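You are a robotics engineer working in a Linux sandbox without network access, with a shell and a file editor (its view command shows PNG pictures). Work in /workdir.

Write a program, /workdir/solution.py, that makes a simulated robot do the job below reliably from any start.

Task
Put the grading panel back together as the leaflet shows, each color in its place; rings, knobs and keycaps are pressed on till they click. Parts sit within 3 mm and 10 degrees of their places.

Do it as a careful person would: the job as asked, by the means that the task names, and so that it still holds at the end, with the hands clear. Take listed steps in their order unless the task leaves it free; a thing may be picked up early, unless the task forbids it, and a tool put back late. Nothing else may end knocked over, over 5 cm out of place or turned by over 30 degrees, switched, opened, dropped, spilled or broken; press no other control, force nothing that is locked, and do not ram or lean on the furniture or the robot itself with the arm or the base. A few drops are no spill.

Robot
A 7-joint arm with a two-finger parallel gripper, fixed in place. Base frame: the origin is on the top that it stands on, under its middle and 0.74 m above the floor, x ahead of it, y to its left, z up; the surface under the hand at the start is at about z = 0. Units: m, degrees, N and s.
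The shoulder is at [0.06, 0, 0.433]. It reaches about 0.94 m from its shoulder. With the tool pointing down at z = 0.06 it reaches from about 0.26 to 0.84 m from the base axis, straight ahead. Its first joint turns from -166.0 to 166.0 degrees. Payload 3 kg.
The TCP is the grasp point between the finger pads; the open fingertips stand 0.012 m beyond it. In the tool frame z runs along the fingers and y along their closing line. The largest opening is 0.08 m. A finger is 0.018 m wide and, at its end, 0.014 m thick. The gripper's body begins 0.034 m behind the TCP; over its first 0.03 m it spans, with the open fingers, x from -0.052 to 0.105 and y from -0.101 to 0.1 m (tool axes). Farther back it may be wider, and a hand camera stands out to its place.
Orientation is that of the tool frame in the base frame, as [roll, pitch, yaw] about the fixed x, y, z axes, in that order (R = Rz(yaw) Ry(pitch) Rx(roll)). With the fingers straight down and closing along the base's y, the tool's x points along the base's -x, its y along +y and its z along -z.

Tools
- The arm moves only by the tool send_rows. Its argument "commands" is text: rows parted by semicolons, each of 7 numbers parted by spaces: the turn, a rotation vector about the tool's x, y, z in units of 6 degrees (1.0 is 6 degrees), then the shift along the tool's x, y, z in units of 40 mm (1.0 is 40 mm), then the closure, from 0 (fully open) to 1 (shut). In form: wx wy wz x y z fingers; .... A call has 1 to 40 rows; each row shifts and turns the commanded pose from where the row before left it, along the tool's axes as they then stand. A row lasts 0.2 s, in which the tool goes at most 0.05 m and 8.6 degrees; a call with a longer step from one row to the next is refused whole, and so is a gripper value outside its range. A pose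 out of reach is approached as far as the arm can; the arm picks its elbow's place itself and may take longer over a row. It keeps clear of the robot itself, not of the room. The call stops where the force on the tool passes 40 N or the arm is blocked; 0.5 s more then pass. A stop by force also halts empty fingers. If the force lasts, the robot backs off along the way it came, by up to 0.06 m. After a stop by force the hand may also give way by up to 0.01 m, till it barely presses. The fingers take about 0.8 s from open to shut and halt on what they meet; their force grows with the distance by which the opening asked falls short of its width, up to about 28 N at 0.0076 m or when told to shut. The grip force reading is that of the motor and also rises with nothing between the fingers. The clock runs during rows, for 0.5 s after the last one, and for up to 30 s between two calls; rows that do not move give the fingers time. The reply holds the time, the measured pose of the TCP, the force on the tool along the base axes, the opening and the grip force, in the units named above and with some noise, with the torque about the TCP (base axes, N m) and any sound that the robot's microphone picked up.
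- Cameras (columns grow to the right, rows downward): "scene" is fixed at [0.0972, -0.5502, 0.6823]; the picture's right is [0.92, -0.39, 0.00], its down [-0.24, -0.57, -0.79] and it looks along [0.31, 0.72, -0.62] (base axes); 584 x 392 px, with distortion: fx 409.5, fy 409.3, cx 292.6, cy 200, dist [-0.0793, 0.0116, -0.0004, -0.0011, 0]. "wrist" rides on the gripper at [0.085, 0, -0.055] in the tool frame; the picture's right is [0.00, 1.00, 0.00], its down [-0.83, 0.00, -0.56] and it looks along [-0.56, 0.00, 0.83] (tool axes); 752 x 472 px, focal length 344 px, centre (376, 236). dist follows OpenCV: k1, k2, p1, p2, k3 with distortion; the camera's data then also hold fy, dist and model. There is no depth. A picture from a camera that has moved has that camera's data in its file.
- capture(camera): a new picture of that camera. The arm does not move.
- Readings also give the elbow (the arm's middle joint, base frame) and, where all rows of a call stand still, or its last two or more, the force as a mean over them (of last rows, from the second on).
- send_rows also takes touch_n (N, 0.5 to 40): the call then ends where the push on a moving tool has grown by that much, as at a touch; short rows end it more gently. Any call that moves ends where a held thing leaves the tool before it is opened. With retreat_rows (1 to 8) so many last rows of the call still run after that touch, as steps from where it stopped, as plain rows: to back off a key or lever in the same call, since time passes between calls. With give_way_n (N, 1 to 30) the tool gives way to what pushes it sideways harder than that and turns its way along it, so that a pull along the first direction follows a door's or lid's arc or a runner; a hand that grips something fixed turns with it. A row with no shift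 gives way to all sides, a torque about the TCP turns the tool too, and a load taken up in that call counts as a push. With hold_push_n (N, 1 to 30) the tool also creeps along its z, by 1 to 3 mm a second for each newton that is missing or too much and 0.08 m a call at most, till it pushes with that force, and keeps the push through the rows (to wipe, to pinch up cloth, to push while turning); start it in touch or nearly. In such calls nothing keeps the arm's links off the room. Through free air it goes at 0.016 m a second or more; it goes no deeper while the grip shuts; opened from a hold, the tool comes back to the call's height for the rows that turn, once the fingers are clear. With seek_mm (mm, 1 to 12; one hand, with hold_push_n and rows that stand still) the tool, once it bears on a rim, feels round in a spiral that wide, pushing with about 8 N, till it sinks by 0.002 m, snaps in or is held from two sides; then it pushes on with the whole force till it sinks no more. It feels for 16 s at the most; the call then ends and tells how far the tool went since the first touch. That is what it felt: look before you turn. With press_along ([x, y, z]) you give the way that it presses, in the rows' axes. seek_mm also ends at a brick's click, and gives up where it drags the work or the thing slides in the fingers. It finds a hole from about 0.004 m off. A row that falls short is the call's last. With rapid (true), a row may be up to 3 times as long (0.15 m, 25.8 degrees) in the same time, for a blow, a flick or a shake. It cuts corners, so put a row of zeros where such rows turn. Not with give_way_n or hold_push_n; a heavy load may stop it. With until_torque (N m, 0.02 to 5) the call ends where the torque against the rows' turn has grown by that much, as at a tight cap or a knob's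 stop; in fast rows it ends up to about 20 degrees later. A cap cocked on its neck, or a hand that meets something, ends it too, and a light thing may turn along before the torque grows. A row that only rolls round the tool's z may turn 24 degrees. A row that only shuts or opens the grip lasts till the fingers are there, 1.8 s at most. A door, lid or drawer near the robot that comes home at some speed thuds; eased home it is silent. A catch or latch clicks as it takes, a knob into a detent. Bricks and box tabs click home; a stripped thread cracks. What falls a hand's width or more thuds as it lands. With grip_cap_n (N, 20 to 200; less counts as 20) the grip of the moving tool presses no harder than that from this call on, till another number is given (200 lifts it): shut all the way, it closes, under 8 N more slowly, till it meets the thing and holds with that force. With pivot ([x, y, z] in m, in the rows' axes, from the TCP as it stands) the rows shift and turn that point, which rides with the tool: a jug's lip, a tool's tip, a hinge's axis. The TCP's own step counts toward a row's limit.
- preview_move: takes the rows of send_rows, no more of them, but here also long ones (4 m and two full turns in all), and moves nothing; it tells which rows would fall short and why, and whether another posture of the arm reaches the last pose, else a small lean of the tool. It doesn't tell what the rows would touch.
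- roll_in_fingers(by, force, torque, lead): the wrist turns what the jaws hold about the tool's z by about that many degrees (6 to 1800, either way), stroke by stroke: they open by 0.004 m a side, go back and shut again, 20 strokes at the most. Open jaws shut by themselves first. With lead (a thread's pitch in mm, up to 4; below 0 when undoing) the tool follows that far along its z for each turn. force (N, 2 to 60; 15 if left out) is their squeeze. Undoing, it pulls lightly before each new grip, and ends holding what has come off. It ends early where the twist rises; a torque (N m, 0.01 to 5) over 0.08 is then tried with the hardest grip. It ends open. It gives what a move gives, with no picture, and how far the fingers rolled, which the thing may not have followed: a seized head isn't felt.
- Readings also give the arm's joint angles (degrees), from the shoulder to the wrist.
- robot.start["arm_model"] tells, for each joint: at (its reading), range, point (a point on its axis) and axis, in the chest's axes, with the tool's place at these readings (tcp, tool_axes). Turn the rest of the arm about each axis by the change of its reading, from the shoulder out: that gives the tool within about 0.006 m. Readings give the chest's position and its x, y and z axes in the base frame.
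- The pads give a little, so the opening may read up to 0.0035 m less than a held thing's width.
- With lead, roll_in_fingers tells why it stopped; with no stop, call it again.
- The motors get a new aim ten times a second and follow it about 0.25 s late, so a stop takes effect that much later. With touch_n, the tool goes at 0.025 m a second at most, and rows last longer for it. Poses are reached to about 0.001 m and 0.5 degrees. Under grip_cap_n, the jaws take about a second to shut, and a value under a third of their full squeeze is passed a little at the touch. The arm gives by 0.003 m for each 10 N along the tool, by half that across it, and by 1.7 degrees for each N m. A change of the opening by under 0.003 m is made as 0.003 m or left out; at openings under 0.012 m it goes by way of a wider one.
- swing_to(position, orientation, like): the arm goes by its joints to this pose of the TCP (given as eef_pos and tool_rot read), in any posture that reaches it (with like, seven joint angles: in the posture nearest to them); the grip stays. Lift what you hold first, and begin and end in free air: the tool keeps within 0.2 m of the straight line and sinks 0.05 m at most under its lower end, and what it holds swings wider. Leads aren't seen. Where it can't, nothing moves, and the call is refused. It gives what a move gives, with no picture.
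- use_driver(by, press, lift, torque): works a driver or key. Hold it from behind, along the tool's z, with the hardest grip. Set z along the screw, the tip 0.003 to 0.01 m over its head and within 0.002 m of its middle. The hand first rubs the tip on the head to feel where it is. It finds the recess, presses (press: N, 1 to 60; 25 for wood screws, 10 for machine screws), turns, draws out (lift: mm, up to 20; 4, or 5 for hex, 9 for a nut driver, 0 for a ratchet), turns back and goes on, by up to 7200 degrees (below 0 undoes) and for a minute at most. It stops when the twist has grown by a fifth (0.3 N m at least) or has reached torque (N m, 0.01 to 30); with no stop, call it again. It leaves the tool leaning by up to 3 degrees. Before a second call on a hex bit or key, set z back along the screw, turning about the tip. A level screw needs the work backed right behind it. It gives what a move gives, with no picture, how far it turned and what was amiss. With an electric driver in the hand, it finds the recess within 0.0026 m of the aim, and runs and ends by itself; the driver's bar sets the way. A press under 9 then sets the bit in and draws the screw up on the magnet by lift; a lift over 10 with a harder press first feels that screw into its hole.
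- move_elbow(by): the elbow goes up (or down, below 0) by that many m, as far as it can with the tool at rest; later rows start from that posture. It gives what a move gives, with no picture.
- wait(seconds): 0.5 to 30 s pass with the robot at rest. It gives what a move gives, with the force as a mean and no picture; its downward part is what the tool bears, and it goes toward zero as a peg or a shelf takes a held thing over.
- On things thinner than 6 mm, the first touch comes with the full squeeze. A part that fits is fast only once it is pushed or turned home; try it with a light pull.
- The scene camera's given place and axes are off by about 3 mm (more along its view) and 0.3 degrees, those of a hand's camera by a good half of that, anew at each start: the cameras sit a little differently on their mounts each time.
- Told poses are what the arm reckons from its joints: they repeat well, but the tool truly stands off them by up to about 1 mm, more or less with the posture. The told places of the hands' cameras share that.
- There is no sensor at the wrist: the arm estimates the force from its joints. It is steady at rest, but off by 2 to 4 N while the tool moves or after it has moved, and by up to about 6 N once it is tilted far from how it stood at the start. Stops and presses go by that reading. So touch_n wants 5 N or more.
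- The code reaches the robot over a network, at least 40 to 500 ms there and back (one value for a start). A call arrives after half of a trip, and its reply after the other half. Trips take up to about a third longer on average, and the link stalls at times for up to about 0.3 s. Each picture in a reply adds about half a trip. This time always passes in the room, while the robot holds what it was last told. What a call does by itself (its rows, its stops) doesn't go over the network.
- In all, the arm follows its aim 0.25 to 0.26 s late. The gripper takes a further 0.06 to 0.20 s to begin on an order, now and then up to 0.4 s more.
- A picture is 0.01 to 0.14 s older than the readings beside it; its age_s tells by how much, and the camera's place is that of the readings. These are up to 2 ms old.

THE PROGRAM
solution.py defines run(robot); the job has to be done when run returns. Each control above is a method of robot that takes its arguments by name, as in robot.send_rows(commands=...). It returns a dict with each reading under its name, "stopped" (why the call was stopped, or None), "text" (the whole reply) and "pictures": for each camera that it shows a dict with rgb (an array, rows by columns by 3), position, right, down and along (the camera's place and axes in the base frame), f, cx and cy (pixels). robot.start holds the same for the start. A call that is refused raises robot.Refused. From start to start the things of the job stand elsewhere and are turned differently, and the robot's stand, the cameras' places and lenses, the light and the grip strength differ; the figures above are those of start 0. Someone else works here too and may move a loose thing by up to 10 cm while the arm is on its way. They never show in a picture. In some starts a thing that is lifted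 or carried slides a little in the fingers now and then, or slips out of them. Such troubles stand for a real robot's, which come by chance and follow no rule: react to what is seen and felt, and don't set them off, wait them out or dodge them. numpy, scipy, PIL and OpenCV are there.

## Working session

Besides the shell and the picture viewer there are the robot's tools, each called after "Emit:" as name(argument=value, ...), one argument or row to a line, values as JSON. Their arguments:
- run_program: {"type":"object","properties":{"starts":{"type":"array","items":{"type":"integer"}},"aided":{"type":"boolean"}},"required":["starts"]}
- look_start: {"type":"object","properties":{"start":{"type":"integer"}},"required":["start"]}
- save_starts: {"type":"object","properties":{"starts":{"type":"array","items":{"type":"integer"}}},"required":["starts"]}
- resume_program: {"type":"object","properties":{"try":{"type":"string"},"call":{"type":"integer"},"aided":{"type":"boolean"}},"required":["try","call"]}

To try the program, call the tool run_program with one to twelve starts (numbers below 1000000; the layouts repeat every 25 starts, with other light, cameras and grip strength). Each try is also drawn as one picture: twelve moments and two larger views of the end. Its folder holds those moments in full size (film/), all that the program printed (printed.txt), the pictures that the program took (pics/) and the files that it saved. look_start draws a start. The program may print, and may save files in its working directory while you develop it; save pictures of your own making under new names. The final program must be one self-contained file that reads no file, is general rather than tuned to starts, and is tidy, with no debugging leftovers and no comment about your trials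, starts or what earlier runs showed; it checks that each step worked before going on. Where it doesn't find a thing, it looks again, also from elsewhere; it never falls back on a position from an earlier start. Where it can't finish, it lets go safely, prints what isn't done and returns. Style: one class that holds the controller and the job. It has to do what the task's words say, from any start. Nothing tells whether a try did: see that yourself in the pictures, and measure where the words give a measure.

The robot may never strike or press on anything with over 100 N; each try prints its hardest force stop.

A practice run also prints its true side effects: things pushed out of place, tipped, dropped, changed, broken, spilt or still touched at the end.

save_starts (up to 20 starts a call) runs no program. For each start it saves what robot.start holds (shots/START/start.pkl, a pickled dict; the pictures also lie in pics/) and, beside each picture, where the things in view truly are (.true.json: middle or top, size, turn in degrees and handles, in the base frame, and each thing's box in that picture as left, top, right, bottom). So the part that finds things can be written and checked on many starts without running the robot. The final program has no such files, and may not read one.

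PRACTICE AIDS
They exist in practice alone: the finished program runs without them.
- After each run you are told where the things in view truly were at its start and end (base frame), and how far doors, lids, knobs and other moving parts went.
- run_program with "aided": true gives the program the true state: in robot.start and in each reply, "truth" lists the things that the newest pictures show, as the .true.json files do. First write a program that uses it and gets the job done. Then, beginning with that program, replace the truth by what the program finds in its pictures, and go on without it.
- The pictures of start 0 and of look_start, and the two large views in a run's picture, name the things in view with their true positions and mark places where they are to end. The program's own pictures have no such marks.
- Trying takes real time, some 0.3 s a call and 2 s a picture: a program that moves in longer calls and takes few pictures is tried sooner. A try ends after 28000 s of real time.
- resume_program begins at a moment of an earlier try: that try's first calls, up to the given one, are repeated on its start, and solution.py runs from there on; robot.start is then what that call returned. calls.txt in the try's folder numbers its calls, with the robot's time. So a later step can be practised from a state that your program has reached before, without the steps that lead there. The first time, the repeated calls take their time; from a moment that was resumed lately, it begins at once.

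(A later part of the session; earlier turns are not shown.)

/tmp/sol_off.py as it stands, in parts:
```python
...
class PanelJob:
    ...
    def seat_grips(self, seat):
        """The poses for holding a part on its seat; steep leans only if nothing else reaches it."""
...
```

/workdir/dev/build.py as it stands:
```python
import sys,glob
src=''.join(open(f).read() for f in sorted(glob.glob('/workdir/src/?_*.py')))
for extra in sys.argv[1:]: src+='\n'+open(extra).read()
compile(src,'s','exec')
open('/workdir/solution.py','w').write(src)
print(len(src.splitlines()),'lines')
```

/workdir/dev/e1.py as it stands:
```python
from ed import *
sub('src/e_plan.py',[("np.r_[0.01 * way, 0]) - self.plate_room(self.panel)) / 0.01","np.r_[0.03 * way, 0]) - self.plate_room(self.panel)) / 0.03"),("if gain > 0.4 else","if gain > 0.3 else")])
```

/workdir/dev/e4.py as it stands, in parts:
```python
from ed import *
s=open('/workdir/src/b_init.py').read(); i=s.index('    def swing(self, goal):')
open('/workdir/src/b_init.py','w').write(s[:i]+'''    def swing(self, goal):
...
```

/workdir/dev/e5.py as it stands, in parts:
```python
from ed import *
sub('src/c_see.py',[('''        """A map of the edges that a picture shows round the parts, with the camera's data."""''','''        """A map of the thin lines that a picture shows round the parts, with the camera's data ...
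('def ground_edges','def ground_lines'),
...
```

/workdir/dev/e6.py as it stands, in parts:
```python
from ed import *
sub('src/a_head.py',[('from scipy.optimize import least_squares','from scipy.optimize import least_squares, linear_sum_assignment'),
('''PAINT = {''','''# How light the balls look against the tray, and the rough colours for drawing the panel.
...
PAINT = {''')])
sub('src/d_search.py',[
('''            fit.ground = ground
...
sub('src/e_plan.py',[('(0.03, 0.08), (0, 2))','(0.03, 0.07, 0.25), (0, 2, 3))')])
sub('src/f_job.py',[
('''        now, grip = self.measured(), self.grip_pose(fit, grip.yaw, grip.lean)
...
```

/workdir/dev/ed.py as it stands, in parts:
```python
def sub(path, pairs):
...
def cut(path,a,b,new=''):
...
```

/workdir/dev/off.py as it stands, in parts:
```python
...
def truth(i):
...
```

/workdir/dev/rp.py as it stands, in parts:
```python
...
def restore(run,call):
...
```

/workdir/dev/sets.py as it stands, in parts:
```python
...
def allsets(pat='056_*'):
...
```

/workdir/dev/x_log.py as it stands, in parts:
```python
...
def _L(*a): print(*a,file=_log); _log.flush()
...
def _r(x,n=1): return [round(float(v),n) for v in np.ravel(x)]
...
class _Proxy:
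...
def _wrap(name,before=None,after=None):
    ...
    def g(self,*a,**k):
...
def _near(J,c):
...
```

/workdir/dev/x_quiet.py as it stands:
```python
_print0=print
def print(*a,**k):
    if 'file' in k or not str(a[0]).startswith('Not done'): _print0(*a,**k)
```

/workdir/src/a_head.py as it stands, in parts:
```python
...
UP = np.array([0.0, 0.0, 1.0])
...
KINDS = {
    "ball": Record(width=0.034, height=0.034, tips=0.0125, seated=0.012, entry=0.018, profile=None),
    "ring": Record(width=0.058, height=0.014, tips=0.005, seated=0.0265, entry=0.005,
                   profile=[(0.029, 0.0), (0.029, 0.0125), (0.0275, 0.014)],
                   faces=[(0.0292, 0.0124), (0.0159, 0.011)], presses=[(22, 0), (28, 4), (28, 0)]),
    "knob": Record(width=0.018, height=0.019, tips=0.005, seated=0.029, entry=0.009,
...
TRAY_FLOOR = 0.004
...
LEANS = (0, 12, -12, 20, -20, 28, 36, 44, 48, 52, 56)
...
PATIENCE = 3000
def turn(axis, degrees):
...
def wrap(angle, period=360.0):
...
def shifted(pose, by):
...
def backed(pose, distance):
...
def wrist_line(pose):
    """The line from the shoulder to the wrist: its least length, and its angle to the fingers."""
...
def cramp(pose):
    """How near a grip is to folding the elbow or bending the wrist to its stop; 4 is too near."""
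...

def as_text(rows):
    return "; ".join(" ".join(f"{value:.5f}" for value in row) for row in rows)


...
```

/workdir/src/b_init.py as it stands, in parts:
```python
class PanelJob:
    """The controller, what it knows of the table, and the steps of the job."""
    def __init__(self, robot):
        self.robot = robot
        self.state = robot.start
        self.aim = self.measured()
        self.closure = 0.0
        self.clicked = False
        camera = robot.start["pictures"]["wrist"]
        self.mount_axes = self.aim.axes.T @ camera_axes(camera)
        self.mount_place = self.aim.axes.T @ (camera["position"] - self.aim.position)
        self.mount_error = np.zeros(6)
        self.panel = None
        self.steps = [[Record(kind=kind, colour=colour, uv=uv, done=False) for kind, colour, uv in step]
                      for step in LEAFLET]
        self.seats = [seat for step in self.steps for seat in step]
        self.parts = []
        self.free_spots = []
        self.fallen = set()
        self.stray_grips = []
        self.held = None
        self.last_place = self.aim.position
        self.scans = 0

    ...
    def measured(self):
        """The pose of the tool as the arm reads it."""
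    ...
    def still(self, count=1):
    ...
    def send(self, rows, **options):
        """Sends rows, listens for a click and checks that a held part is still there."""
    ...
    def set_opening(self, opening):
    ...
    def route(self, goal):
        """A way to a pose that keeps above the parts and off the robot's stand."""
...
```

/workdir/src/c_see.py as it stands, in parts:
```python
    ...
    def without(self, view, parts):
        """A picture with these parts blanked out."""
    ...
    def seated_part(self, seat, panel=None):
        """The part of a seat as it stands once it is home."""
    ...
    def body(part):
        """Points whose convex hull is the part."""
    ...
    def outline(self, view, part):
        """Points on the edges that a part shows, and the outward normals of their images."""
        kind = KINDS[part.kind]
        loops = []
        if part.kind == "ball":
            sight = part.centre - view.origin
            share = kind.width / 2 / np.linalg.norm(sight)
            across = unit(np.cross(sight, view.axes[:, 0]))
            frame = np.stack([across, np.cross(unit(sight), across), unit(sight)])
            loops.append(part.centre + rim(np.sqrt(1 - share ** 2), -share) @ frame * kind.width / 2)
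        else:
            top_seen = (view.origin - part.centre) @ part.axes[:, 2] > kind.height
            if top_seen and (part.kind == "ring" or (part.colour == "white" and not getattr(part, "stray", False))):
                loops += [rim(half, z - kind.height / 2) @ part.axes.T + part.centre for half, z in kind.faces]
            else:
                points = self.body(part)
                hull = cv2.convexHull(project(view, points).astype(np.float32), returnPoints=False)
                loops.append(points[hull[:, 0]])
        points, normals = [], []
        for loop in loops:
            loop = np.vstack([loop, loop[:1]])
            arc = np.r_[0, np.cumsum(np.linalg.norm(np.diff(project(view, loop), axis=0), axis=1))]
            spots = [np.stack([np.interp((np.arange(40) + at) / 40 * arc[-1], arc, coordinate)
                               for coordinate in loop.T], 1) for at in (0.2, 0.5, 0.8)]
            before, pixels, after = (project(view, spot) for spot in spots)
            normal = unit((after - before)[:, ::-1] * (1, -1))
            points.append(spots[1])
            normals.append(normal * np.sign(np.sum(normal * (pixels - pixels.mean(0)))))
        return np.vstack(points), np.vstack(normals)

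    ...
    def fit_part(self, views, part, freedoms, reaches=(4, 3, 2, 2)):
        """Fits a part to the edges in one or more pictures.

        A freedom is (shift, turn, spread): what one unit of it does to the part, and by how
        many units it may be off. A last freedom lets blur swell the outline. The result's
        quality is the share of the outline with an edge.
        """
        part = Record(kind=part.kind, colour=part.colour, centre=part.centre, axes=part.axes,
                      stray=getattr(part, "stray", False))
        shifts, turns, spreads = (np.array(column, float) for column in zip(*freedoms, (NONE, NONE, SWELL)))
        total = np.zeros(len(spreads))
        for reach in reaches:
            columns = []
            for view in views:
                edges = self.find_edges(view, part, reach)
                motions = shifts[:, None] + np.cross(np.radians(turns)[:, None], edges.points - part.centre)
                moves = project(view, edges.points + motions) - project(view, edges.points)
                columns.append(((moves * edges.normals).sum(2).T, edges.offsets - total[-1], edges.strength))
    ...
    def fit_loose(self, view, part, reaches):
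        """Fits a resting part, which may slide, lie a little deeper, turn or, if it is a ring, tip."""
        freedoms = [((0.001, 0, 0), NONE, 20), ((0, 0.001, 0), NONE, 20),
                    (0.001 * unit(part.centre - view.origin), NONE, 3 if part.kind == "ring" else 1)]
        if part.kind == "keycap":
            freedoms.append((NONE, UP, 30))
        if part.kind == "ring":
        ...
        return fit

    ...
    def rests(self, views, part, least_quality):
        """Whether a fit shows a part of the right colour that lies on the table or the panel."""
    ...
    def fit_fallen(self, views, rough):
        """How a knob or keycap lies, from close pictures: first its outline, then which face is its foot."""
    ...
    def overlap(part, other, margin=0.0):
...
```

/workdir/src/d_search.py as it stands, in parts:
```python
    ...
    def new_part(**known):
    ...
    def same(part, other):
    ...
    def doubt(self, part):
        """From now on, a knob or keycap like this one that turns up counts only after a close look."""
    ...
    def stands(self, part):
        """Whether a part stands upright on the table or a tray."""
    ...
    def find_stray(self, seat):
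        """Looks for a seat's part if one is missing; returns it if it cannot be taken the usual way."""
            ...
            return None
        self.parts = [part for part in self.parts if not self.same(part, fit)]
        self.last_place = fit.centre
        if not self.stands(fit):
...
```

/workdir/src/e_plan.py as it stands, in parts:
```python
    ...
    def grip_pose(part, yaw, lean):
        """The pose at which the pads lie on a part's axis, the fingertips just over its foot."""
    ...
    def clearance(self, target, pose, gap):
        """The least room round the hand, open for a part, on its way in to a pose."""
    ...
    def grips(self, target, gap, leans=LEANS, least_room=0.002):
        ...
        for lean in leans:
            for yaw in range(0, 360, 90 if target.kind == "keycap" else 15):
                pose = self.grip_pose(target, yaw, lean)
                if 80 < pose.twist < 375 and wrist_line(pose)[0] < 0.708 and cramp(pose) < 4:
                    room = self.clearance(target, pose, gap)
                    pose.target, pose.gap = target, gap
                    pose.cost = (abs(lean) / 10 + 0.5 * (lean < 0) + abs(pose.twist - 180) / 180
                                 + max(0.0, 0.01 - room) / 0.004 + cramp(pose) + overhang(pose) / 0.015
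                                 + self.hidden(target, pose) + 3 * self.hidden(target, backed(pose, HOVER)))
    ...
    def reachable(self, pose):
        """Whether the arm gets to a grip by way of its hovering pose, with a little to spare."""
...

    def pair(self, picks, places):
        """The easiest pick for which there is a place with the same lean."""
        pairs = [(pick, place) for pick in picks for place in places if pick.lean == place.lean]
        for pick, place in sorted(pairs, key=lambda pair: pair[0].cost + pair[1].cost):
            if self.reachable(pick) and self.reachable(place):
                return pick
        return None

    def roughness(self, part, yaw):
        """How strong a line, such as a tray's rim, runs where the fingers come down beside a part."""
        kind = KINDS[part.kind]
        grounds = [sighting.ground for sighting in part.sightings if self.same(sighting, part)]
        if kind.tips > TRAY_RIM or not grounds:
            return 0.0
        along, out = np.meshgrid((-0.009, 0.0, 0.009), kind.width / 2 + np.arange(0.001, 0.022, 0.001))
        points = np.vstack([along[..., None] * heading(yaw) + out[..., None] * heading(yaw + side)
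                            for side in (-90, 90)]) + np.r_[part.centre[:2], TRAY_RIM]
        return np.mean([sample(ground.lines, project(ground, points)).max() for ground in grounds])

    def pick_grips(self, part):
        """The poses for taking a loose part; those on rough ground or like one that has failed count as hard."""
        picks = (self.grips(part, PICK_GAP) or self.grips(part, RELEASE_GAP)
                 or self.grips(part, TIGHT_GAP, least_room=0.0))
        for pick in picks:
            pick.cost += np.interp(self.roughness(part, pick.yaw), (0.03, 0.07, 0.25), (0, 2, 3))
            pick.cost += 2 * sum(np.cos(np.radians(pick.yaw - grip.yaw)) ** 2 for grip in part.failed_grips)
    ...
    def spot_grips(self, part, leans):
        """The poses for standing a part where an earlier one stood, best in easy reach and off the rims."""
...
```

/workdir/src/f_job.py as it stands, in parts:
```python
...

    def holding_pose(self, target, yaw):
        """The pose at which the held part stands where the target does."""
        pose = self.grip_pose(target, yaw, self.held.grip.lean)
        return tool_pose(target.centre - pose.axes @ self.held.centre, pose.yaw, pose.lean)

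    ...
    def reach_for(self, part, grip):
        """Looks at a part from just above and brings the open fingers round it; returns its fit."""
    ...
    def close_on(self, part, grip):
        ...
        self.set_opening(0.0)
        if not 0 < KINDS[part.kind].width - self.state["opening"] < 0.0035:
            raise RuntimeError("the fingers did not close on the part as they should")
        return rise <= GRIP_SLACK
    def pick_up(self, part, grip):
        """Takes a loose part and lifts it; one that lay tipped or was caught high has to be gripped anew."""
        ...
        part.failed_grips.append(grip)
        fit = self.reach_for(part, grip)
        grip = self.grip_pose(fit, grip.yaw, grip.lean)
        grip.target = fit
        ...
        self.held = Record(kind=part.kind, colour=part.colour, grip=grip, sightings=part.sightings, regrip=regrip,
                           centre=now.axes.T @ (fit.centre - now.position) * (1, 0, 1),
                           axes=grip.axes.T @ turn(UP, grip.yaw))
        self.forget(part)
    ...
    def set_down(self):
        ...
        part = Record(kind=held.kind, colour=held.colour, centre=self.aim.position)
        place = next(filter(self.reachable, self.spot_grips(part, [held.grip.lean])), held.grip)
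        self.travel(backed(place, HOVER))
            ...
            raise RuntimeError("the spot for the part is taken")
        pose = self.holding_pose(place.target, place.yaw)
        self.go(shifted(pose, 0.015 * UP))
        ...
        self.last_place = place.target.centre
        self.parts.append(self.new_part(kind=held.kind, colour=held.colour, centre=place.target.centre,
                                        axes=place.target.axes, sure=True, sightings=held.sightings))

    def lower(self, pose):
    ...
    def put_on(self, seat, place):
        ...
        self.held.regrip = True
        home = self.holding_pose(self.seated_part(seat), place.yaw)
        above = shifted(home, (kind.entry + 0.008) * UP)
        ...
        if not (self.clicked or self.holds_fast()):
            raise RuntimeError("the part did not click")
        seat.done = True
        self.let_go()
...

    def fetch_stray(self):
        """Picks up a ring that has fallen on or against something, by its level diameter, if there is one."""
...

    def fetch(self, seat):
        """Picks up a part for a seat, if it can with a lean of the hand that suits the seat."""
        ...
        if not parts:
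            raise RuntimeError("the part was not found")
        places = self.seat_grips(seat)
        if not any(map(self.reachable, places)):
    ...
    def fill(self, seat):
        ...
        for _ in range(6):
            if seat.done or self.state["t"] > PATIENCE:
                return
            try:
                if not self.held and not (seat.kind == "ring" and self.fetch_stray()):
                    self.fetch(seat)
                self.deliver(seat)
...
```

```bash
cd /workdir/dev; python3 - <<'EOF'
from ed import *
sub('src/d_search.py',[
("""        self.parts = [part for part in self.parts if not self.same(part, fit)]
""","""        self.parts = [part for part in self.parts if part.kind != fit.kind or not self.overlap(part, fit, -0.005)]
"""),
])
sub('src/e_plan.py',[
("""        if part.kind == "keycap":
            yaw +=""","""        if part.kind == "keycap" and not is_stray(part):
            yaw +="""),
("""            for yaw in range(0, 360, 90 if target.kind == "keycap" else 15):
                pose = self.grip_pose(target, yaw, lean)
                if 80 < pose.twist < 375 and wrist_line(pose)[0] < 0.708 and cramp(pose) < 4:
                    room = self.clearance(target, pose, gap)
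                    pose.target, pose.gap = target, gap
                    pose.cost = (abs(lean) / 10 + 0.5 * (lean < 0) + abs(pose.twist - 180) / 180
""","""            for yaw in range(0, 360, 90 if target.kind == "keycap" and not is_stray(target) else 15):
                pose = self.grip_pose(target, yaw, lean)
                if 80 < pose.twist < 375 and wrist_line(pose)[0] < 0.708 and cramp(pose) < 4:
                    askew = max(0.0, np.ptp(self.body(target) @ pose.axes[:, 1]) - KINDS[target.kind].width)
                    pose.target, pose.gap = target, gap + askew / 2
                    room = self.clearance(target, pose, pose.gap)
                    pose.cost = (abs(lean) / 10 + 0.5 * (lean < 0) + abs(pose.twist - 180) / 180 + askew / 0.002
"""),
])
cut('src/e_plan.py',"    def pair(self","    def roughness",'''    def pair(self, picks, places):
        """The easiest pick for which there is a place; that place's lean is noted in it."""
        costs = [{lean: pick.cost + self.turning_cost(pick, lean) for lean in {place.lean for place in places}}
                 for pick in picks]
        pairs = [(cost[place.lean] + place.cost, pick, place) for pick, cost in zip(picks, costs) for place in places]
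        for cost, pick, place in sorted(pairs, key=lambda pair: pair[0]):
            if cost < np.inf and self.reachable(pick) and self.reachable(place):
                pick.last_lean = place.lean
                return pick
        return None

    @staticmethod
    def turning_cost(pick, lean):
        """What speaks against setting a part down with another lean than it is picked with.

        A stray part is tipped in this way. It settles on the nearest face, and that should be its foot.
        """
        if not is_stray(pick.target):
            return 0.0 if lean == pick.lean else np.inf
        axis = turn(pick.axes[:, 1], lean - pick.lean) @ pick.target.axes[:, 2]
        tilt = np.degrees(np.arccos(np.clip(axis[2], -1, 1)))
        drop = abs(wrap(tilt, 90))
        return 15 * round(tilt / 90) + np.interp(drop, (0, 28, 36, 45), (0, 2, 10, 20)) + abs(lean - pick.lean) / 60

''')
sub('src/c_see.py',[
("""(part.colour == "white" and not getattr(part, "stray", False))""","""(part.colour == "white" and not is_stray(part))"""),
("""        part = Record(kind=part.kind, colour=part.colour, centre=part.centre, axes=part.axes,
                      stray=getattr(part, "stray", False))
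""","""        part = Record(kind=part.kind, colour=part.colour, centre=part.centre, axes=part.axes, stray=is_stray(part))
"""),
])
sub('src/a_head.py',[
("def as_text(rows):",'''def is_stray(part):
    """Whether a part may lie tipped, or up on something."""
    return getattr(part, "stray", False)


def as_text(rows):'''),
])
sub('src/f_job.py',[
('''    def holding_pose(self, target, yaw):
        """The pose at which the held part stands where the target does."""
        pose = self.grip_pose(target, yaw, self.held.grip.lean)
''','''    def holding_pose(self, target, grip):
        """The pose, turned like a grip, at which the held part stands where the target does."""
        pose = self.grip_pose(target, grip.yaw, grip.lean)
'''),
("self.holding_pose(place.target, place.yaw)","self.holding_pose(place.target, place)"),
("self.holding_pose(self.seated_part(seat), place.yaw)","self.holding_pose(self.seated_part(seat), place)"),
("""        if not 0 < KINDS[part.kind].width - self.state["opening"] < 0.0035:
""","""        if abs(KINDS[part.kind].width - 0.00175 - self.state["opening"]) > (0.0055 if part.stray else 0.00175):
"""),
("""        fit = self.reach_for(part, grip)
        grip = self.grip_pose""","""        fit, last_lean = self.reach_for(part, grip), grip.last_lean
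        grip = self.grip_pose"""),
("""                           centre=now.axes.T @ (fit.centre - now.position) * (1, 0, 1),
""","""                           centre=now.axes.T @ (fit.centre - now.position) * (1, 0, 1), last_lean=last_lean,
"""),
("self.spot_grips(part, [held.grip.lean])), held.grip)","self.spot_grips(part, [held.last_lean])), held.grip)"),
("""        self.parts.append(self.new_part(kind=held.kind, colour=held.colour, centre=place.target.centre,
                                        axes=place.target.axes, sure=True, sightings=held.sightings))
""","""        if (held.kind, held.colour) not in self.fallen:
            self.parts.append(self.new_part(kind=held.kind, colour=held.colour, centre=place.target.centre,
                                            axes=place.target.axes, sure=True, sightings=held.sightings))
"""),
("""            raise RuntimeError("the part did not click")
""","""            self.doubt(seat)
            raise RuntimeError("the part did not click")
"""),
("""            raise RuntimeError("the part was not found")
""","""            self.doubt(seat)
            seat.misses += 1
            raise RuntimeError("the part was not found")
"""),
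("""            if seat.done or self.state["t"] > PATIENCE:
                return
            try:
                if not self.held and not (seat.kind == "ring" and self.fetch_stray()):
""","""            if seat.done or seat.misses > 3 or self.state["t"] > PATIENCE:
                return
            try:
                if not self.held and not self.fetch_stray(seat):
"""),
])
cut('src/f_job.py',"    def fetch_stray(self","    def fetch(self",'''    def fetch_stray(self, seat):
        """Picks up a seat's part if it has fallen over, or on or against something; a ring by its level diameter."""
        part = len(self.stray_grips) < 10 and self.find_stray(seat)
        if not part:
            return False
        picks = [pick for pick in self.pick_grips(part)
                 if part.kind != "ring" or abs(part.axes[:, 2] @ pick.axes[:, 1]) < 0.12]
        pick = self.pair(picks, self.spot_grips(part, [lean for lean in LEANS if lean <= 48]))
        if not pick:
            raise RuntimeError("the hand has no room to grip the fallen part")
        self.pick_up(part, pick)
        return True

''')
sub('src/b_init.py',[("uv=uv, done=False) for","uv=uv, done=False, misses=0) for")])
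EOF
cd ..; grep -n "" src/b_init.py | sed -n 12,16p; cat > dev/s4.py <<'EOF'
from sets import *
from s1 import tilt
sets=[S for S in allsets() if S['truth']]
for i,S in enumerate(sets):
    t=S['truth']; V=[]; c=np.array(t['centre'])
    for k in S['near']:
        J,v,s=restore(S['run'],k); V.append(J.without(v,[J.seated_part(x) for x in J.seats if x.done]))
    f=J.fit_fallen(V,Record(kind=S['kind'],colour=S['colour'],centre=c+(.002,-.002,.003)))
    J.parts=[p for p in J.parts if p.sure and np.linalg.norm(p.centre-c)>.012]
    ok=J.rests(V,f,.62)
    msg=''
    if not J.stands(f):
        part=J.new_part(**vars(f)); J.reachable=lambda p:True
        T=truth(int(S['run'][9:])); J.free_spots=[Record(kind=k,centre=np.r_[q,TRAY_FLOOR+KINDS[k].height/2],by_rim=False) for k,_,q in T]
        t0=time.time(); picks=J.pick_grips(part); places=J.spot_grips(part,[l for l in LEANS if l<=48]); p=J.pair(picks,places)
        msg='picks %d places %d '%(len(picks),len(places))+('NONE' if not p else 'twist %.0f lean %d->%d cost %.1f turn %.1f gap %.1f'%(p.twist,p.lean,p.last_lean,p.cost,J.turning_cost(p,p.last_lean),p.gap*1e3))+' %.1fs'%(time.time()-t0)
    print(i,t['name'],t['tilt'],int(c[2]*1e3),'fit %.0f q %.2f'%(tilt(f),f.quality),ok,'' if abs(tilt(f)-t['tilt'])<12 else '<<<<<',msg)
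EOF
python3 dev/s4.py
```

```text
12:        self.mount_axes = self.aim.axes.T @ camera_axes(camera)
13:        self.mount_place = self.aim.axes.T @ (camera["position"] - self.aim.position)
14:        self.mount_error = np.zeros(6)
15:        self.panel = None
16:        self.steps = [[Record(kind=kind, colour=colour, uv=uv, done=False, misses=0) for kind, colour, uv in step]
0 green knob 88 35 fit 88 q 0.85 True  picks 105 places 527 twist 345 lean -12->48 cost 5.6 turn 3.1 gap 7.7 2.4s
1 red knob 88 9 fit 87 q 0.78 True  picks 8 places 539 twist 244 lean 0->0 cost 3.7 turn 15.2 gap 9.4 2.2s
2 yellow keycap 0 8 fit 0 q 0.75 True  
3 white knob 0 14 fit 1 q 0.76 True  
4 yellow keycap 0 34 fit 0 q 0.86 True  picks 19 places 94 twist 222 lean 0->0 cost 1.5 turn 0.0 gap 7.5 0.8s
5 white knob 88 9 fit 87 q 0.77 True  picks 21 places 590 twist 229 lean 0->0 cost 3.7 turn 15.2 gap 10.4 2.2s
6 white knob 88 9 fit 89 q 0.72 True  picks 134 places 559 twist 87 lean -20->44 cost 4.5 turn 3.0 gap 8.5 2.2s
7 teal keycap 180 34 fit 180 q 0.88 True  picks 32 places 100 twist 181 lean -12->48 cost 4.6 turn 19.7 gap 8.0 0.9s
8 green knob 0 36 fit 0 q 0.94 True  picks 44 places 565 twist 125 lean 0->0 cost 0.4 turn 0.0 gap 7.0 2.2s
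9 white knob 0 36 fit 1 q 0.85 True  picks 62 places 569 twist 256 lean 0->0 cost 0.6 turn 0.1 gap 7.1 2.2s
10 yellow keycap 90 10 fit 90 q 0.85 True  picks 118 places 108 twist 189 lean 0->0 cost 0.3 turn 15.0 gap 7.3 0.9s
11 white knob 0 14 fit 2 q 0.75 True  
12 teal keycap 90 10 fit 90 q 0.85 True  picks 5 places 109 twist 221 lean 0->0 cost 2.7 turn 15.0 gap 8.8 0.9s
13 white knob 88 35 fit 88 q 0.84 True  picks 1 places 506 twist 236 lean 0->0 cost 6.7 turn 15.1 gap 8.0 2.0s
14 blue knob 88 13 fit 89 q 0.80 True  picks 75 places 513 twist 162 lean 12->0 cost 2.4 turn 15.2 gap 7.9 2.2s
15 green knob 88 35 fit 88 q 0.89 True  picks 65 places 531 twist 198 lean 0->0 cost 1.4 turn 15.2 gap 8.1 2.1s
16 yellow keycap 33 38 fit 33 q 0.76 True  picks 44 places 101 twist 164 lean 12->0 cost 2.9 turn 1.7 gap 7.1 0.9s
17 white knob 0 14 fit 1 q 0.79 True  
18 white knob 180 36 fit 180 q 0.88 True  picks 11 places 533 twist 222 lean 44->-20 cost 6.4 turn 17.9 gap 7.0 2.1s
19 teal keycap 0 12 fit 1 q 0.73 True  
20 blue knob 0 36 fit 1 q 0.86 True  picks 4 places 567 twist 204 lean 0->0 cost 1.5 turn 0.1 gap 7.1 2.1s
21 white knob 0 36 fit 0 q 0.70 True  picks 13 places 544 twist 155 lean 0->0 cost 1.5 turn 0.0 gap 7.0 2.1s
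22 teal keycap 180 8 fit 179 q 0.76 True  picks 1 places 107 twist 248 lean 0->0 cost 5.5 turn 30.1 gap 6.2 1.5s
23 white knob 0 10 fit 1 q 0.70 True  
24 red knob 0 36 fit 1 q 0.84 True  picks 24 places 560 twist 193 lean 0->0 cost 1.5 turn 0.1 gap 7.1 2.1s
25 yellow keycap 0 34 fit 1 q 0.76 True  picks 18 places 105 twist 250 lean 0->0 cost 2.7 turn 0.1 gap 1.6 1.9s
26 blue knob 88 35 fit 89 q 0.78 True  picks 24 places 523 twist 180 lean 0->0 cost 4.6 turn 15.1 gap 9.9 2.2s
27 red knob 90 35 fit 90 q 0.84 True  picks 28 places 547 twist 153 lean 0->0 cost 3.8 turn 15.0 gap 9.4 2.2s
28 white knob 0 14 fit 1 q 0.73 True  
29 teal keycap 72 37 fit 73 q 0.79 True  picks 27 places 112 twist 219 lean 0->48 cost 1.5 turn 2.6 gap 7.7 0.9s
30 white knob 0 14 fit 2 q 0.75 True  
31 green knob 90 35 fit 91 q 0.76 True  picks 85 places 592 twist 211 lean 44->-20 cost 11.1 turn 3.0 gap 7.5 2.1s
32 green knob 88 35 fit 87 q 0.87 True  picks 69 places 529 twist 93 lean 0->0 cost 3.4 turn 15.2 gap 8.1 2.1s
33 red knob 90 35 fit 89 q 0.85 True  picks 5 places 517 twist 130 lean 20->0 cost 5.6 turn 15.6 gap 8.4 2.2s
34 white knob 0 14 fit 3 q 0.76 True  
35 white knob 0 14 fit 0 q 0.79 True  
36 teal keycap 90 36 fit 90 q 0.90 True  picks 2 places 94 twist 289 lean 20->0 cost 4.6 turn 15.6 gap 7.0 0.8s
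37 blue knob 0 36 fit 1 q 0.94 True  picks 11 places 481 twist 207 lean 0->0 cost 1.7 turn 0.1 gap 3.1 2.8s
```

```bash
cd /workdir; cat > dev/x_drop3.py <<'EOF'
# practice only: opens the fingers at a random point of a carry
_rng=None; _todo=None
_hover=PanelJob.hover_at
def _drop_hover(J,seat):
    global _rng,_todo
    if _rng is None:
        _rng=np.random.default_rng(int(J.robot.start['pictures']['wrist']['rgb'][::7,::7].sum())+DROP_SEED)
        pool=[s for s in J.seats if s.kind in DROP_KINDS]
        _todo=[pool[i] for i in _rng.permutation(len(pool))[:DROP_N]]
    if any(seat is s for s in _todo):
        places=[p for p in J.seat_grips(seat) if p.lean==J.held.grip.lean]
        place=next(filter(J.reachable,places),None)
        if place:
            _todo=[s for s in _todo if s is not seat]; J.stray_grips.clear()
            rows=J.rows(J.route(backed(shifted(place,0.02*UP),0.035))+[shifted(place,0.02*UP)],0.045,7.5)+J.still(2)
            k=int(_rng.integers(len(rows)//3,len(rows)-2)) if _rng.random()<.6 else int(_rng.integers(max(0,len(rows)-7),len(rows)-2))
            rows=[list(r) for r in rows]
            for r in rows[k:]: r[6]=max(0,1-(KINDS[seat.kind].width+.012)/.08)
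            _L('!! DROP',seat.colour,seat.kind,'at row',k,'of',len(rows))
            held=J.held; J.held=None; J.send(rows[:k+3]); J.aim=J.measured(); J.held=held
            J.set_opening(0.0); _L('!! no slip noticed')
    return _hover(J,seat)
PanelJob.hover_at=_drop_hover
def _tilt(f): return np.degrees(np.arccos(np.clip(f.axes[2,2],-1,1)))
_wrap('fit_fallen',None,lambda J,r,V,rough:_L('!! fallen: rough',_r(rough.centre*1e3,0),'q %.2f'%rough.quality,'views',len(V),'fit',_r(r.centre*1e3,0),'tilt %.0f q %.2f'%(_tilt(r),r.quality),J.rests(V,r,.62),'truth',[t[1:] for t in _near(J,r.centre) if r.kind in t[0]]))
_wrap('find_fallen',None,lambda J,r,s:r or _L('!! fallen: none found'))
_wrap('pick_up',lambda J,p,g:p.stray and _L('!! stray pick tilt %.0f twist %.0f lean %d -> %d cost %.1f gap %.1f'%(_tilt(p),g.twist,g.lean,g.last_lean,g.cost,g.gap*1e3)))
EOF
echo "DROP_KINDS=('knob','keycap'); DROP_N=6; DROP_SEED=0" > dev/x_par.py
python3 dev/build.py dev/x_log.py dev/x_quiet.py dev/x_par.py dev/x_drop3.py
```

```text
1684 lines
```

Emit:
run_program(
  starts=[518,522,504,507],
  aided=true,
)

```text
start 518: the program ran to its end; ended at 2442 s after 1608 calls; force stops 1, the hardest at 40 N; side effects: none; picture: runs/057_start518/film.png
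truly, at the start (base frame, m): grading panel middle [0.363, -0.003, 0.019], turned -128.0 degrees; black trackball middle [0.555, 0.138, 0.022], turned 45.0 degrees; grey trackball middle [0.615, 0.078, 0.022], turned 45.0 degrees; white trackball middle [0.495, 0.198, 0.022], turned 45.0 degrees; trackball ring middle [0.626, 0.208, 0.011], turned 45.0 degrees; trackball ring middle [0.686, 0.148, 0.011], turned 45.0 degrees; red knob middle [0.227, -0.185, 0.014], turned 44.0 degrees; green knob middle [0.126, -0.282, 0.014], turned 44.0 degrees; blue knob middle [0.211, -0.27, 0.014], turned 44.0 degrees; white knob middle [0.107, -0.161, 0.014], turned 44.0 degrees; white knob middle [0.142, -0.197, 0.014], turned 44.0 degrees; white knob middle [0.296, -0.258, 0.014], turned 44.0 degrees; yellow keycap middle [0.057, -0.21, 0.012], turned -145.0 degrees; yellow keycap middle [0.261, -0.221, 0.012], turned -136.0 degrees; teal keycap middle [0.192, -0.149, 0.012], turned -127.0 degrees; teal keycap middle [0.245, -0.306, 0.012], turned -145.0 degrees
truly, at the end (base frame, m): grading panel middle [0.361, -0.004, 0.019], turned -128.0 degrees; black trackball middle [0.383, 0.097, 0.029], turned 23.0 degrees; grey trackball middle [0.325, 0.024, 0.029], turned 30.0 degrees; white trackball middle [0.268, -0.047, 0.029], turned -2.0 degrees; trackball ring middle [0.268, -0.047, 0.033], turned 46.0 degrees; trackball ring middle [0.325, 0.025, 0.033], turned 44.0 degrees; trackball ring middle [0.383, 0.097, 0.033], turned 60.0 degrees; red knob middle [0.486, 0.044, 0.038], turned 104.0 degrees; green knob middle [0.457, 0.008, 0.038], turned 133.0 degrees; blue knob middle [0.429, -0.028, 0.038], turned 103.0 degrees; white knob middle [0.4, -0.064, 0.038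], turned 156.0 degrees; white knob middle [0.372, -0.1, 0.038], turned 33.0 degrees; white knob middle [0.343, -0.136, 0.038], turned 59.0 degrees; yellow keycap middle [0.45, 0.073, 0.037], turned 142.0 degrees; yellow keycap middle [0.429, 0.047, 0.037], turned 52.0 degrees; teal keycap middle [0.409, 0.022, 0.037], turned -39.0 degrees
calls 1608 pics 435 real 1767 s

start 522: the program ran to its end; ended at 2186 s after 1516 calls; force stops 1, the hardest at 40 N; side effects: none; picture: runs/057_start522/film.png
truly, at the start (base frame, m): grading panel middle [0.279, 0.401, 0.019], turned -88.0 degrees; black trackball middle [0.295, 0.64, 0.022], turned 90.0 degrees; grey trackball middle [0.38, 0.64, 0.022], turned 90.0 degrees; white trackball middle [0.21, 0.64, 0.022], turned 90.0 degrees; trackball ring middle [0.09, 0.678, 0.007], turned 24.0 degrees; trackball ring middle [0.295, 0.74, 0.011], turned 90.0 degrees; trackball ring middle [0.38, 0.74, 0.011], turned 90.0 degrees; red knob middle [0.29, 0.179, 0.014], turned 86.0 degrees; green knob middle [0.282, 0.039, 0.014], turned 86.0 degrees; blue knob middle [0.336, 0.106, 0.014], turned 86.0 degrees; white knob middle [0.186, 0.115, 0.014], turned 86.0 degrees; white knob middle [0.236, 0.112, 0.014], turned 86.0 degrees; white knob middle [0.39, 0.172, 0.014], turned 86.0 degrees; yellow keycap middle [0.182, 0.045, 0.012], turned -103.0 degrees; yellow keycap middle [0.34, 0.176, 0.012], turned -94.0 degrees; teal keycap middle [0.24, 0.182, 0.012], turned -85.0 degrees
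truly, at the end (base frame, m): grading panel middle [0.278, 0.399, 0.019], turned -89.0 degrees; black trackball middle [0.23, 0.489, 0.029], turned 87.0 degrees; grey trackball middle [0.232, 0.398, 0.029], turned 86.0 degrees; white trackball middle [0.234, 0.306, 0.029], turned 73.0 degrees; trackball ring middle [0.234, 0.305, 0.033], turned -9.0 degrees; trackball ring middle [0.232, 0.397, 0.033], turned -31.0 degrees; trackball ring middle [0.23, 0.489, 0.033], turned -46.0 degrees; red knob middle [0.344, 0.515, 0.038], turned 101.0 degrees; green knob middle [0.345, 0.469, 0.038], turned 119.0 degrees; blue knob middle [0.346, 0.423, 0.038], turned 53.0 degrees; white knob middle [0.347, 0.377, 0.038], turned 131.0 degrees; white knob middle [0.348, 0.331, 0.038], turned 101.0 degrees; white knob middle [0.349, 0.285, 0.038], turned 102.0 degrees; yellow keycap middle [0.297, 0.514, 0.037], turned -89.0 degrees; yellow keycap middle [0.297, 0.481, 0.037], turned 91.0 degrees; teal keycap middle [0.299, 0.416, 0.037], turned -179.0 degrees
calls 1516 pics 407 real 1547 s

start 504: the program ran to its end; ended at 1736 s after 1226 calls; force stops 0; side effects: none; picture: runs/057_start504/film.png
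truly, at the start (base frame, m): grading panel middle [0.443, -0.303, 0.019], turned -73.0 degrees; black trackball middle [0.69, -0.295, 0.022], turned 0.0 degrees; grey trackball middle [0.69, -0.38, 0.022], turned 0.0 degrees; white trackball middle [0.69, -0.21, 0.022], turned 0.0 degrees; trackball ring middle [0.784, -0.081, 0.007], turned 107.0 degrees; trackball ring middle [0.79, -0.295, 0.011], turned 0.0 degrees; trackball ring middle [0.79, -0.38, 0.011], turned 0.0 degrees; red knob middle [0.234, -0.286, 0.014], turned 3.0 degrees; green knob middle [0.094, -0.293, 0.014], turned 3.0 degrees; blue knob middle [0.166, -0.339, 0.014], turned 3.0 degrees; white knob middle [0.159, -0.189, 0.014], turned 3.0 degrees; white knob middle [0.161, -0.239, 0.014], turned 3.0 degrees; white knob middle [0.239, -0.386, 0.014], turned 3.0 degrees; yellow keycap middle [0.089, -0.193, 0.012], turned 174.0 degrees; yellow keycap middle [0.236, -0.336, 0.012], turned -177.0 degrees; teal keycap middle [0.231, -0.236, 0.012], turned -168.0 degrees
truly, at the end (base frame, m): grading panel middle [0.443, -0.302, 0.019], turned -73.0 degrees; black trackball middle [0.372, -0.227, 0.029], turned 12.0 degrees; grey trackball middle [0.4, -0.316, 0.029], turned -15.0 degrees; white trackball middle [0.426, -0.403, 0.029], turned -30.0 degrees; trackball ring middle [0.372, -0.228, 0.033], turned 93.0 degrees; trackball ring middle [0.399, -0.316, 0.033], turned -164.0 degrees; trackball ring middle [0.426, -0.404, 0.033], turned -180.0 degrees; red knob middle [0.475, -0.172, 0.038], turned 86.0 degrees; green knob middle [0.488, -0.216, 0.038], turned -144.0 degrees; blue knob middle [0.501, -0.26, 0.038], turned 48.0 degrees; white knob middle [0.542, -0.392, 0.038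], turned -13.0 degrees; white knob middle [0.528, -0.348, 0.038], turned 33.0 degrees; white knob middle [0.515, -0.304, 0.038], turned 33.0 degrees; yellow keycap middle [0.439, -0.217, 0.037], turned 16.0 degrees; yellow keycap middle [0.43, -0.186, 0.037], turned -163.0 degrees; teal keycap middle [0.458, -0.28, 0.037], turned -163.0 degrees
calls 1226 pics 369 real 1317 s

start 507: the program ran to its end; ended at 1791 s after 1323 calls; force stops 0; side effects: none; picture: runs/057_start507/film.png
truly, at the start (base frame, m): grading panel middle [0.509, 0.072, 0.019], turned -42.0 degrees; black trackball middle [0.688, 0.277, 0.022], turned 50.0 degrees; grey trackball middle [0.753, 0.222, 0.022], turned 50.0 degrees; white trackball middle [0.624, 0.332, 0.022], turned 50.0 degrees; trackball ring middle [0.654, 0.5, 0.007], turned 101.0 degrees; trackball ring middle [0.753, 0.353, 0.011], turned 50.0 degrees; trackball ring middle [0.818, 0.298, 0.011], turned 50.0 degrees; red knob middle [0.373, -0.045, 0.014], turned 48.0 degrees; green knob middle [0.28, -0.149, 0.014], turned 48.0 degrees; blue knob middle [0.364, -0.13, 0.014], turned 48.0 degrees; white knob middle [0.252, -0.031, 0.014], turned 48.0 degrees; white knob middle [0.29, -0.064, 0.014], turned 48.0 degrees; white knob middle [0.448, -0.112, 0.014], turned 48.0 degrees; yellow keycap middle [0.411, -0.078, 0.012], turned -132.0 degrees; teal keycap middle [0.336, -0.012, 0.012], turned -123.0 degrees; teal keycap middle [0.401, -0.164, 0.012], turned -141.0 degrees
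truly, at the end (base frame, m): grading panel middle [0.508, 0.073, 0.019], turned -42.0 degrees; black trackball middle [0.409, 0.099, 0.029], turned 37.0 degrees; grey trackball middle [0.477, 0.038, 0.029], turned 27.0 degrees; white trackball middle [0.547, -0.023, 0.029], turned 22.0 degrees; trackball ring middle [0.409, 0.1, 0.033], turned 179.0 degrees; trackball ring middle [0.478, 0.038, 0.033], turned -103.0 degrees; trackball ring middle [0.547, -0.023, 0.033], turned -133.0 degrees; red knob middle [0.468, 0.2, 0.038], turned 93.0 degrees; green knob middle [0.502, 0.17, 0.038], turned 99.0 degrees; blue knob middle [0.536, 0.139, 0.038], turned -26.0 degrees; white knob middle [0.64, 0.047, 0.038], turned -123.0 degrees; white knob middle [0.605, 0.078, 0.038], turned 102.0 degrees; white knob middle [0.571, 0.108, 0.038], turned 64.0 degrees; yellow keycap middle [0.461, 0.143, 0.037], turned 138.0 degrees; yellow keycap middle [0.436, 0.165, 0.037], turned -131.0 degrees; teal keycap middle [0.51, 0.099, 0.037], turned -132.0 degrees
calls 1323 pics 291 real 1296 s
```

```bash
cd /workdir; python3 dev/build.py; for s in 518 522; do echo "== $s"; grep -E "^!!|PRINT" runs/057_start$s/log.txt | grep -v -E "recover|slipped out" | sed 's/!! fallen: //; s/\.0//g' | cut -c1-170; done
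```

```text
1572 lines
== 518
!! DROP white knob at row 8 of 14
rough [423, -133, 12] q 0.79 views 4 fit [424, -133, 10] tilt 179 q 0.72 True truth [([0.424, -0.134, 01], 26, 180)]
!! stray pick tilt 179 twist 313 lean -20 -> 44 cost 3.9 gap 7.1
rough [131, -285, 13] q 0.82 views 4 fit [131, -285, 13] tilt 88 q 0.82 True truth [([0.131, -0.285, 013], -105, 88)]
!! stray pick tilt 88 twist 90 lean 44 -> -20 cost 6.1 gap 7.2
rough [410, 358, 10] q 0.77 views 4 fit [410, 358, 10] tilt 1 q 0.78 True truth [([0.411, 0.358, 01], 63, 0)]
!! DROP white knob at row 12 of 19
rough [342, -186, 10] q 0.72 views 4 fit [342, -186, 9] tilt 91 q 0.69 True truth [([0.343, -0.187, 009], 84, 90)]
!! stray pick tilt 91 twist 123 lean 0 -> 0 cost 1.5 gap 8.2
rough [687, 149, 14] q 0.87 views 4 fit [687, 149, 13] tilt 87 q 0.78 True truth [([0.687, 0.148, 013], -165, 88)]
!! stray pick tilt 87 twist 88 lean -12 -> 48 cost 4.2 gap 7.1
rough [684, 141, 14] q 0.84 views 4 fit [684, 141, 14] tilt 1 q 0.78 True truth [([0.684, 0.14, 014], 156, 0)]
!! DROP teal keycap at row 15 of 18
rough [424, 5, 38] q 0.89 views 4 fit [424, 5, 34] tilt 179 q 0.80 True truth [([0.424, 004, 034], -108, 180)]
!! stray pick tilt 179 twist 332 lean -12 -> 48 cost 6.9 gap 3.4
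rough [685, 145, 14] q 0.94 views 4 fit [685, 145, 14] tilt 89 q 0.81 True truth [([0.685, 0.145, 014], 13, 90)]
!! stray pick tilt 89 twist 259 lean 44 -> -20 cost 6.6 gap 7.1
rough [683, 149, 12] q 0.86 views 4 fit [683, 149, 12] tilt 1 q 0.81 True truth [([0.683, 0.148, 012], -74, 0)]
!! DROP yellow keycap at row 16 of 22
rough [360, 48, 35] q 0.58 views 4 fit [360, 48, 36] tilt 90 q 0.80 True truth [([0.361, 047, 036], -177, 90)]
!! stray pick tilt 90 twist 201 lean 0 -> 0 cost 2.1 gap 8.1
rough [293, -254, 15] q 0.67 views 4 fit [293, -254, 14] tilt 90 q 0.85 True truth [([0.293, -0.255, 014], 133, 90)]
!! stray pick tilt 90 twist 284 lean -20 -> 44 cost 5 gap 7.1
rough [261, -220, 13] q 0.76 views 4 fit [261, -220, 12] tilt 1 q 0.84 True truth [([0.261, -0.221, 012], -46, 0)]
!! DROP purple keycap at row 4 of 10
rough [306, -77, 38] q 0.89 views 3 fit [306, -77, 34] tilt 176 q 0.74 True truth []
!! stray pick tilt 176 twist 326 lean -20 -> 44 cost 9.1 gap 11.1
PRINT purple keycap: the fingers did not close on the part as they should
rough [307, -77, 38] q 0.85 views 3 fit [306, -77, 34] tilt 172 q 0.76 True truth []
!! stray pick tilt 172 twist 326 lean -20 -> 48 cost 10.9 gap 11
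PRINT purple keycap: the fingers did not close on the part as they should
rough [307, -76, 38] q 0.76 views 3 fit [307, -76, 34] tilt 178 q 0.76 True truth []
!! stray pick tilt 178 twist 326 lean -20 -> 44 cost 12.6 gap 10.6
PRINT purple keycap: the fingers did not close on the part as they should
rough [307, -76, 38] q 0.69 views 3 fit [307, -76, 34] tilt 179 q 0.79 True truth []
!! stray pick tilt 179 twist 326 lean -20 -> 44 cost 14.5 gap 10.5
PRINT purple keycap: the fingers did not close on the part as they should
!! DROP orange keycap at row 17 of 22
rough [414, -123, 11] q 0.88 views 4 fit [414, -123, 10] tilt 90 q 0.85 True truth []
!! stray pick tilt 90 twist 154 lean 0 -> 0 cost 0.1 gap 7
rough [296, -257, 14] q 0.92 views 4 fit [296, -257, 14] tilt 89 q 0.86 True truth []
!! stray pick tilt 89 twist 81 lean -20 -> 44 cost 3.1 gap 7.1
rough [259, -220, 12] q 0.76 views 4 fit [259, -219, 12] tilt 0 q 0.88 True truth []
rough [307, -76, 37] q 0.77 views 3 fit [307, -76, 34] tilt 178 q 0.74 True truth []
!! stray pick tilt 178 twist 326 lean -20 -> 44 cost 10.9 gap 5.2
PRINT purple keycap: the fingers did not close on the part as they should
rough [306, -77, 38] q 0.73 views 3 fit [306, -76, 34] tilt 179 q 0.78 True truth []
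!! stray pick tilt 179 twist 326 lean -20 -> 44 cost 12.8 gap 6.5
PRINT purple keycap: the fingers did not close on the part as they should
rough [305, -76, 38] q 0.69 views 3 fit [305, -77, 34] tilt 177 q 0.73 True truth []
!! stray pick tilt 177 twist 326 lean -20 -> 44 cost 14.7 gap 6.5
PRINT purple keycap: the fingers did not close on the part as they should
rough [307, -76, 37] q 0.67 views 3 fit [307, -76, 34] tilt 177 q 0.78 True truth []
!! stray pick tilt 177 twist 326 lean -20 -> 44 cost 16.7 gap 5.1
PRINT purple keycap: the fingers did not close on the part as they should
rough [305, -76, 37] q 0.75 views 3 fit [306, -77, 34] tilt 174 q 0.76 True truth []
!! stray pick tilt 174 twist 326 lean -20 -> 44 cost 18.5 gap 6.3
PRINT purple keycap: the fingers did not close on the part as they should
rough [305, -76, 37] q 0.70 views 3 fit [305, -77, 34] tilt 177 q 0.80 True truth []
!! stray pick tilt 177 twist 323 lean -12 -> 48 cost 19.6 gap 6.2
PRINT purple keycap: the fingers did not close on the part as they should
rough [304, -77, 37] q 0.74 views 3 fit [304, -77, 34] tilt 177 q 0.77 True truth []
!! stray pick tilt 177 twist 323 lean -12 -> 48 cost 21.4 gap 6.1
PRINT purple keycap: the fingers did not close on the part as they should
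rough [304, -77, 37] q 0.72 views 3 fit [304, -77, 34] tilt 178 q 0.79 True truth []
!! stray pick tilt 178 twist 153 lean 0 -> 0 cost 22.2 gap 8.5
PRINT purple keycap: the part was not found
PRINT purple keycap: the part was not found
PRINT purple keycap: the part was not found
PRINT purple keycap: the part was not found
PRINT calls 1608 pics 435 real 1767 s
== 522
!! DROP blue knob at row 8 of 13
rough [349, 350, 36] q 0.81 views 4 fit [349, 349, 35] tilt 81 q 0.84 True truth [([0.35, 0.35, 036], 172, 82)]
!! stray pick tilt 81 twist 242 lean -20 -> 36 cost 3.4 gap 7.6
rough [343, 103, 14] q 0.81 views 4 fit [343, 103, 13] tilt 0 q 0.93 True truth [([0.344, 0.104, 014], 10, 0)]
!! DROP green knob at row 9 of 18
rough [351, 287, 38] q 0.75 views 4 fit [351, 287, 37] tilt 0 q 0.85 True truth [([0.352, 0.288, 038], 104, 0)]
!! stray pick tilt 0 twist 180 lean 0 -> 0 cost 0.1 gap 7.1
rough [90, 675, 10] q 0.90 views 4 fit [90, 675, 9] tilt 0 q 0.92 True truth [([09, 0.677, 01], 149, 0)]
!! DROP teal keycap at row 8 of 20
rough [347, 239, 9] q 0.63 views 4 fit [347, 239, 7] tilt 0 q 0.78 True truth []
PRINT teal keycap: no grip on the part is in reach
PRINT teal keycap: no grip on the part is in reach
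PRINT teal keycap: no grip on the part is in reach
PRINT teal keycap: no grip on the part is in reach
PRINT teal keycap: no grip on the part is in reach
PRINT teal keycap: no grip on the part is in reach
!! DROP yellow keycap at row 14 of 20
rough [339, 444, 38] q 0.80 views 4 fit [340, 444, 33] tilt 178 q 0.69 True truth [([0.34, 0.445, 034], 179, 180)]
!! stray pick tilt 178 twist 217 lean -20 -> 44 cost 4.6 gap 7.3
rough [296, 171, 14] q 0.78 views 4 fit [295, 171, 13] tilt 90 q 0.90 True truth [([0.296, 0.172, 014], 39, 90)]
!! stray pick tilt 90 twist 85 lean -20 -> 44 cost 4.5 gap 7.5
rough [290, 176, 12] q 0.77 views 4 fit [290, 175, 11] tilt 2 q 0.80 True truth [([0.29, 0.177, 012], 37, 0)]
rough [290, 175, 13] q 0.80 views 4 fit [290, 175, 11] tilt 2 q 0.85 True truth [([0.29, 0.176, 012], -142, 0)]
PRINT teal keycap: the hand met something on its way to the part
PRINT teal keycap: the hand met something on its way to the part
PRINT teal keycap: the hand met something on its way to the part
PRINT teal keycap: the hand met something on its way to the part
PRINT teal keycap: the hand met something on its way to the part
PRINT teal keycap: the hand met something on its way to the part
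!! DROP orange keycap at row 12 of 17
rough [319, 307, 36] q 0.63 views 4 fit [320, 306, 35] tilt 90 q 0.71 True truth []
PRINT orange keycap: the hand has no room to grip the fallen part
rough [320, 307, 37] q 0.59 views 4 fit [320, 306, 35] tilt 89 q 0.74 True truth []
PRINT orange keycap: the hand has no room to grip the fallen part
rough [320, 306, 37] q 0.63 views 4 fit [321, 306, 35] tilt 88 q 0.70 True truth []
PRINT orange keycap: the hand has no room to grip the fallen part
rough [320, 306, 36] q 0.63 views 4 fit [321, 306, 35] tilt 90 q 0.72 True truth []
PRINT orange keycap: the hand has no room to grip the fallen part
rough [320, 306, 37] q 0.63 views 4 fit [320, 306, 35] tilt 90 q 0.71 True truth []
PRINT orange keycap: the hand has no room to grip the fallen part
rough [320, 306, 37] q 0.62 views 4 fit [320, 306, 35] tilt 90 q 0.70 True truth []
PRINT orange keycap: the hand has no room to grip the fallen part
rough [320, 306, 36] q 0.62 views 4 fit [321, 306, 35] tilt 89 q 0.73 True truth []
PRINT orange keycap: the hand has no room to grip the fallen part
rough [320, 307, 38] q 0.61 views 4 fit [320, 306, 35] tilt 90 q 0.73 True truth []
PRINT orange keycap: the hand has no room to grip the fallen part
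rough [320, 307, 38] q 0.59 views 4 fit [321, 306, 35] tilt 89 q 0.75 True truth []
PRINT orange keycap: the hand has no room to grip the fallen part
rough [320, 307, 39] q 0.60 views 4 fit [320, 306, 35] tilt 86 q 0.59 False truth []
none found
PRINT orange keycap: the part is no longer where it was seen
PRINT orange keycap: the part was not found
rough [319, 307, 35] q 0.75 views 4 fit [320, 306, 35] tilt 90 q 0.71 True truth []
PRINT orange keycap: the hand has no room to grip the fallen part
rough [320, 306, 37] q 0.61 views 4 fit [320, 306, 35] tilt 89 q 0.65 True truth []
PRINT orange keycap: the hand has no room to grip the fallen part
rough [319, 307, 38] q 0.61 views 4 fit [320, 306, 35] tilt 89 q 0.70 True truth []
PRINT orange keycap: the hand has no room to grip the fallen part
rough [319, 306, 37] q 0.63 views 4 fit [320, 306, 35] tilt 89 q 0.67 True truth []
PRINT orange keycap: the hand has no room to grip the fallen part
rough [320, 306, 36] q 0.62 views 4 fit [320, 306, 35] tilt 89 q 0.70 True truth []
PRINT orange keycap: the hand has no room to grip the fallen part
PRINT teal keycap: the hand met something on its way to the part
PRINT teal keycap: the hand met something on its way to the part
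PRINT teal keycap: the hand met something on its way to the part
PRINT teal keycap: the hand met something on its way to the part
PRINT teal keycap: the hand met something on its way to the part
PRINT teal keycap: the hand met something on its way to the part
rough [320, 307, 36] q 0.58 views 4 fit [320, 306, 35] tilt 90 q 0.72 True truth []
PRINT orange keycap: the hand has no room to grip the fallen part
rough [320, 306, 36] q 0.70 views 4 fit [320, 306, 35] tilt 89 q 0.64 True truth []
PRINT orange keycap: the hand has no room to grip the fallen part
rough [319, 307, 38] q 0.61 views 4 fit [320, 306, 35] tilt 88 q 0.67 True truth []
PRINT orange keycap: the hand has no room to grip the fallen part
rough [320, 306, 36] q 0.64 views 4 fit [320, 306, 35] tilt 90 q 0.71 True truth []
PRINT orange keycap: the hand has no room to grip the fallen part
rough [320, 306, 37] q 0.62 views 4 fit [320, 306, 35] tilt 89 q 0.70 True truth []
PRINT orange keycap: the hand has no room to grip the fallen part
rough [319, 307, 37] q 0.64 views 4 fit [320, 306, 35] tilt 89 q 0.70 True truth []
PRINT orange keycap: the hand has no room to grip the fallen part
PRINT calls 1516 pics 407 real 1547 s
```

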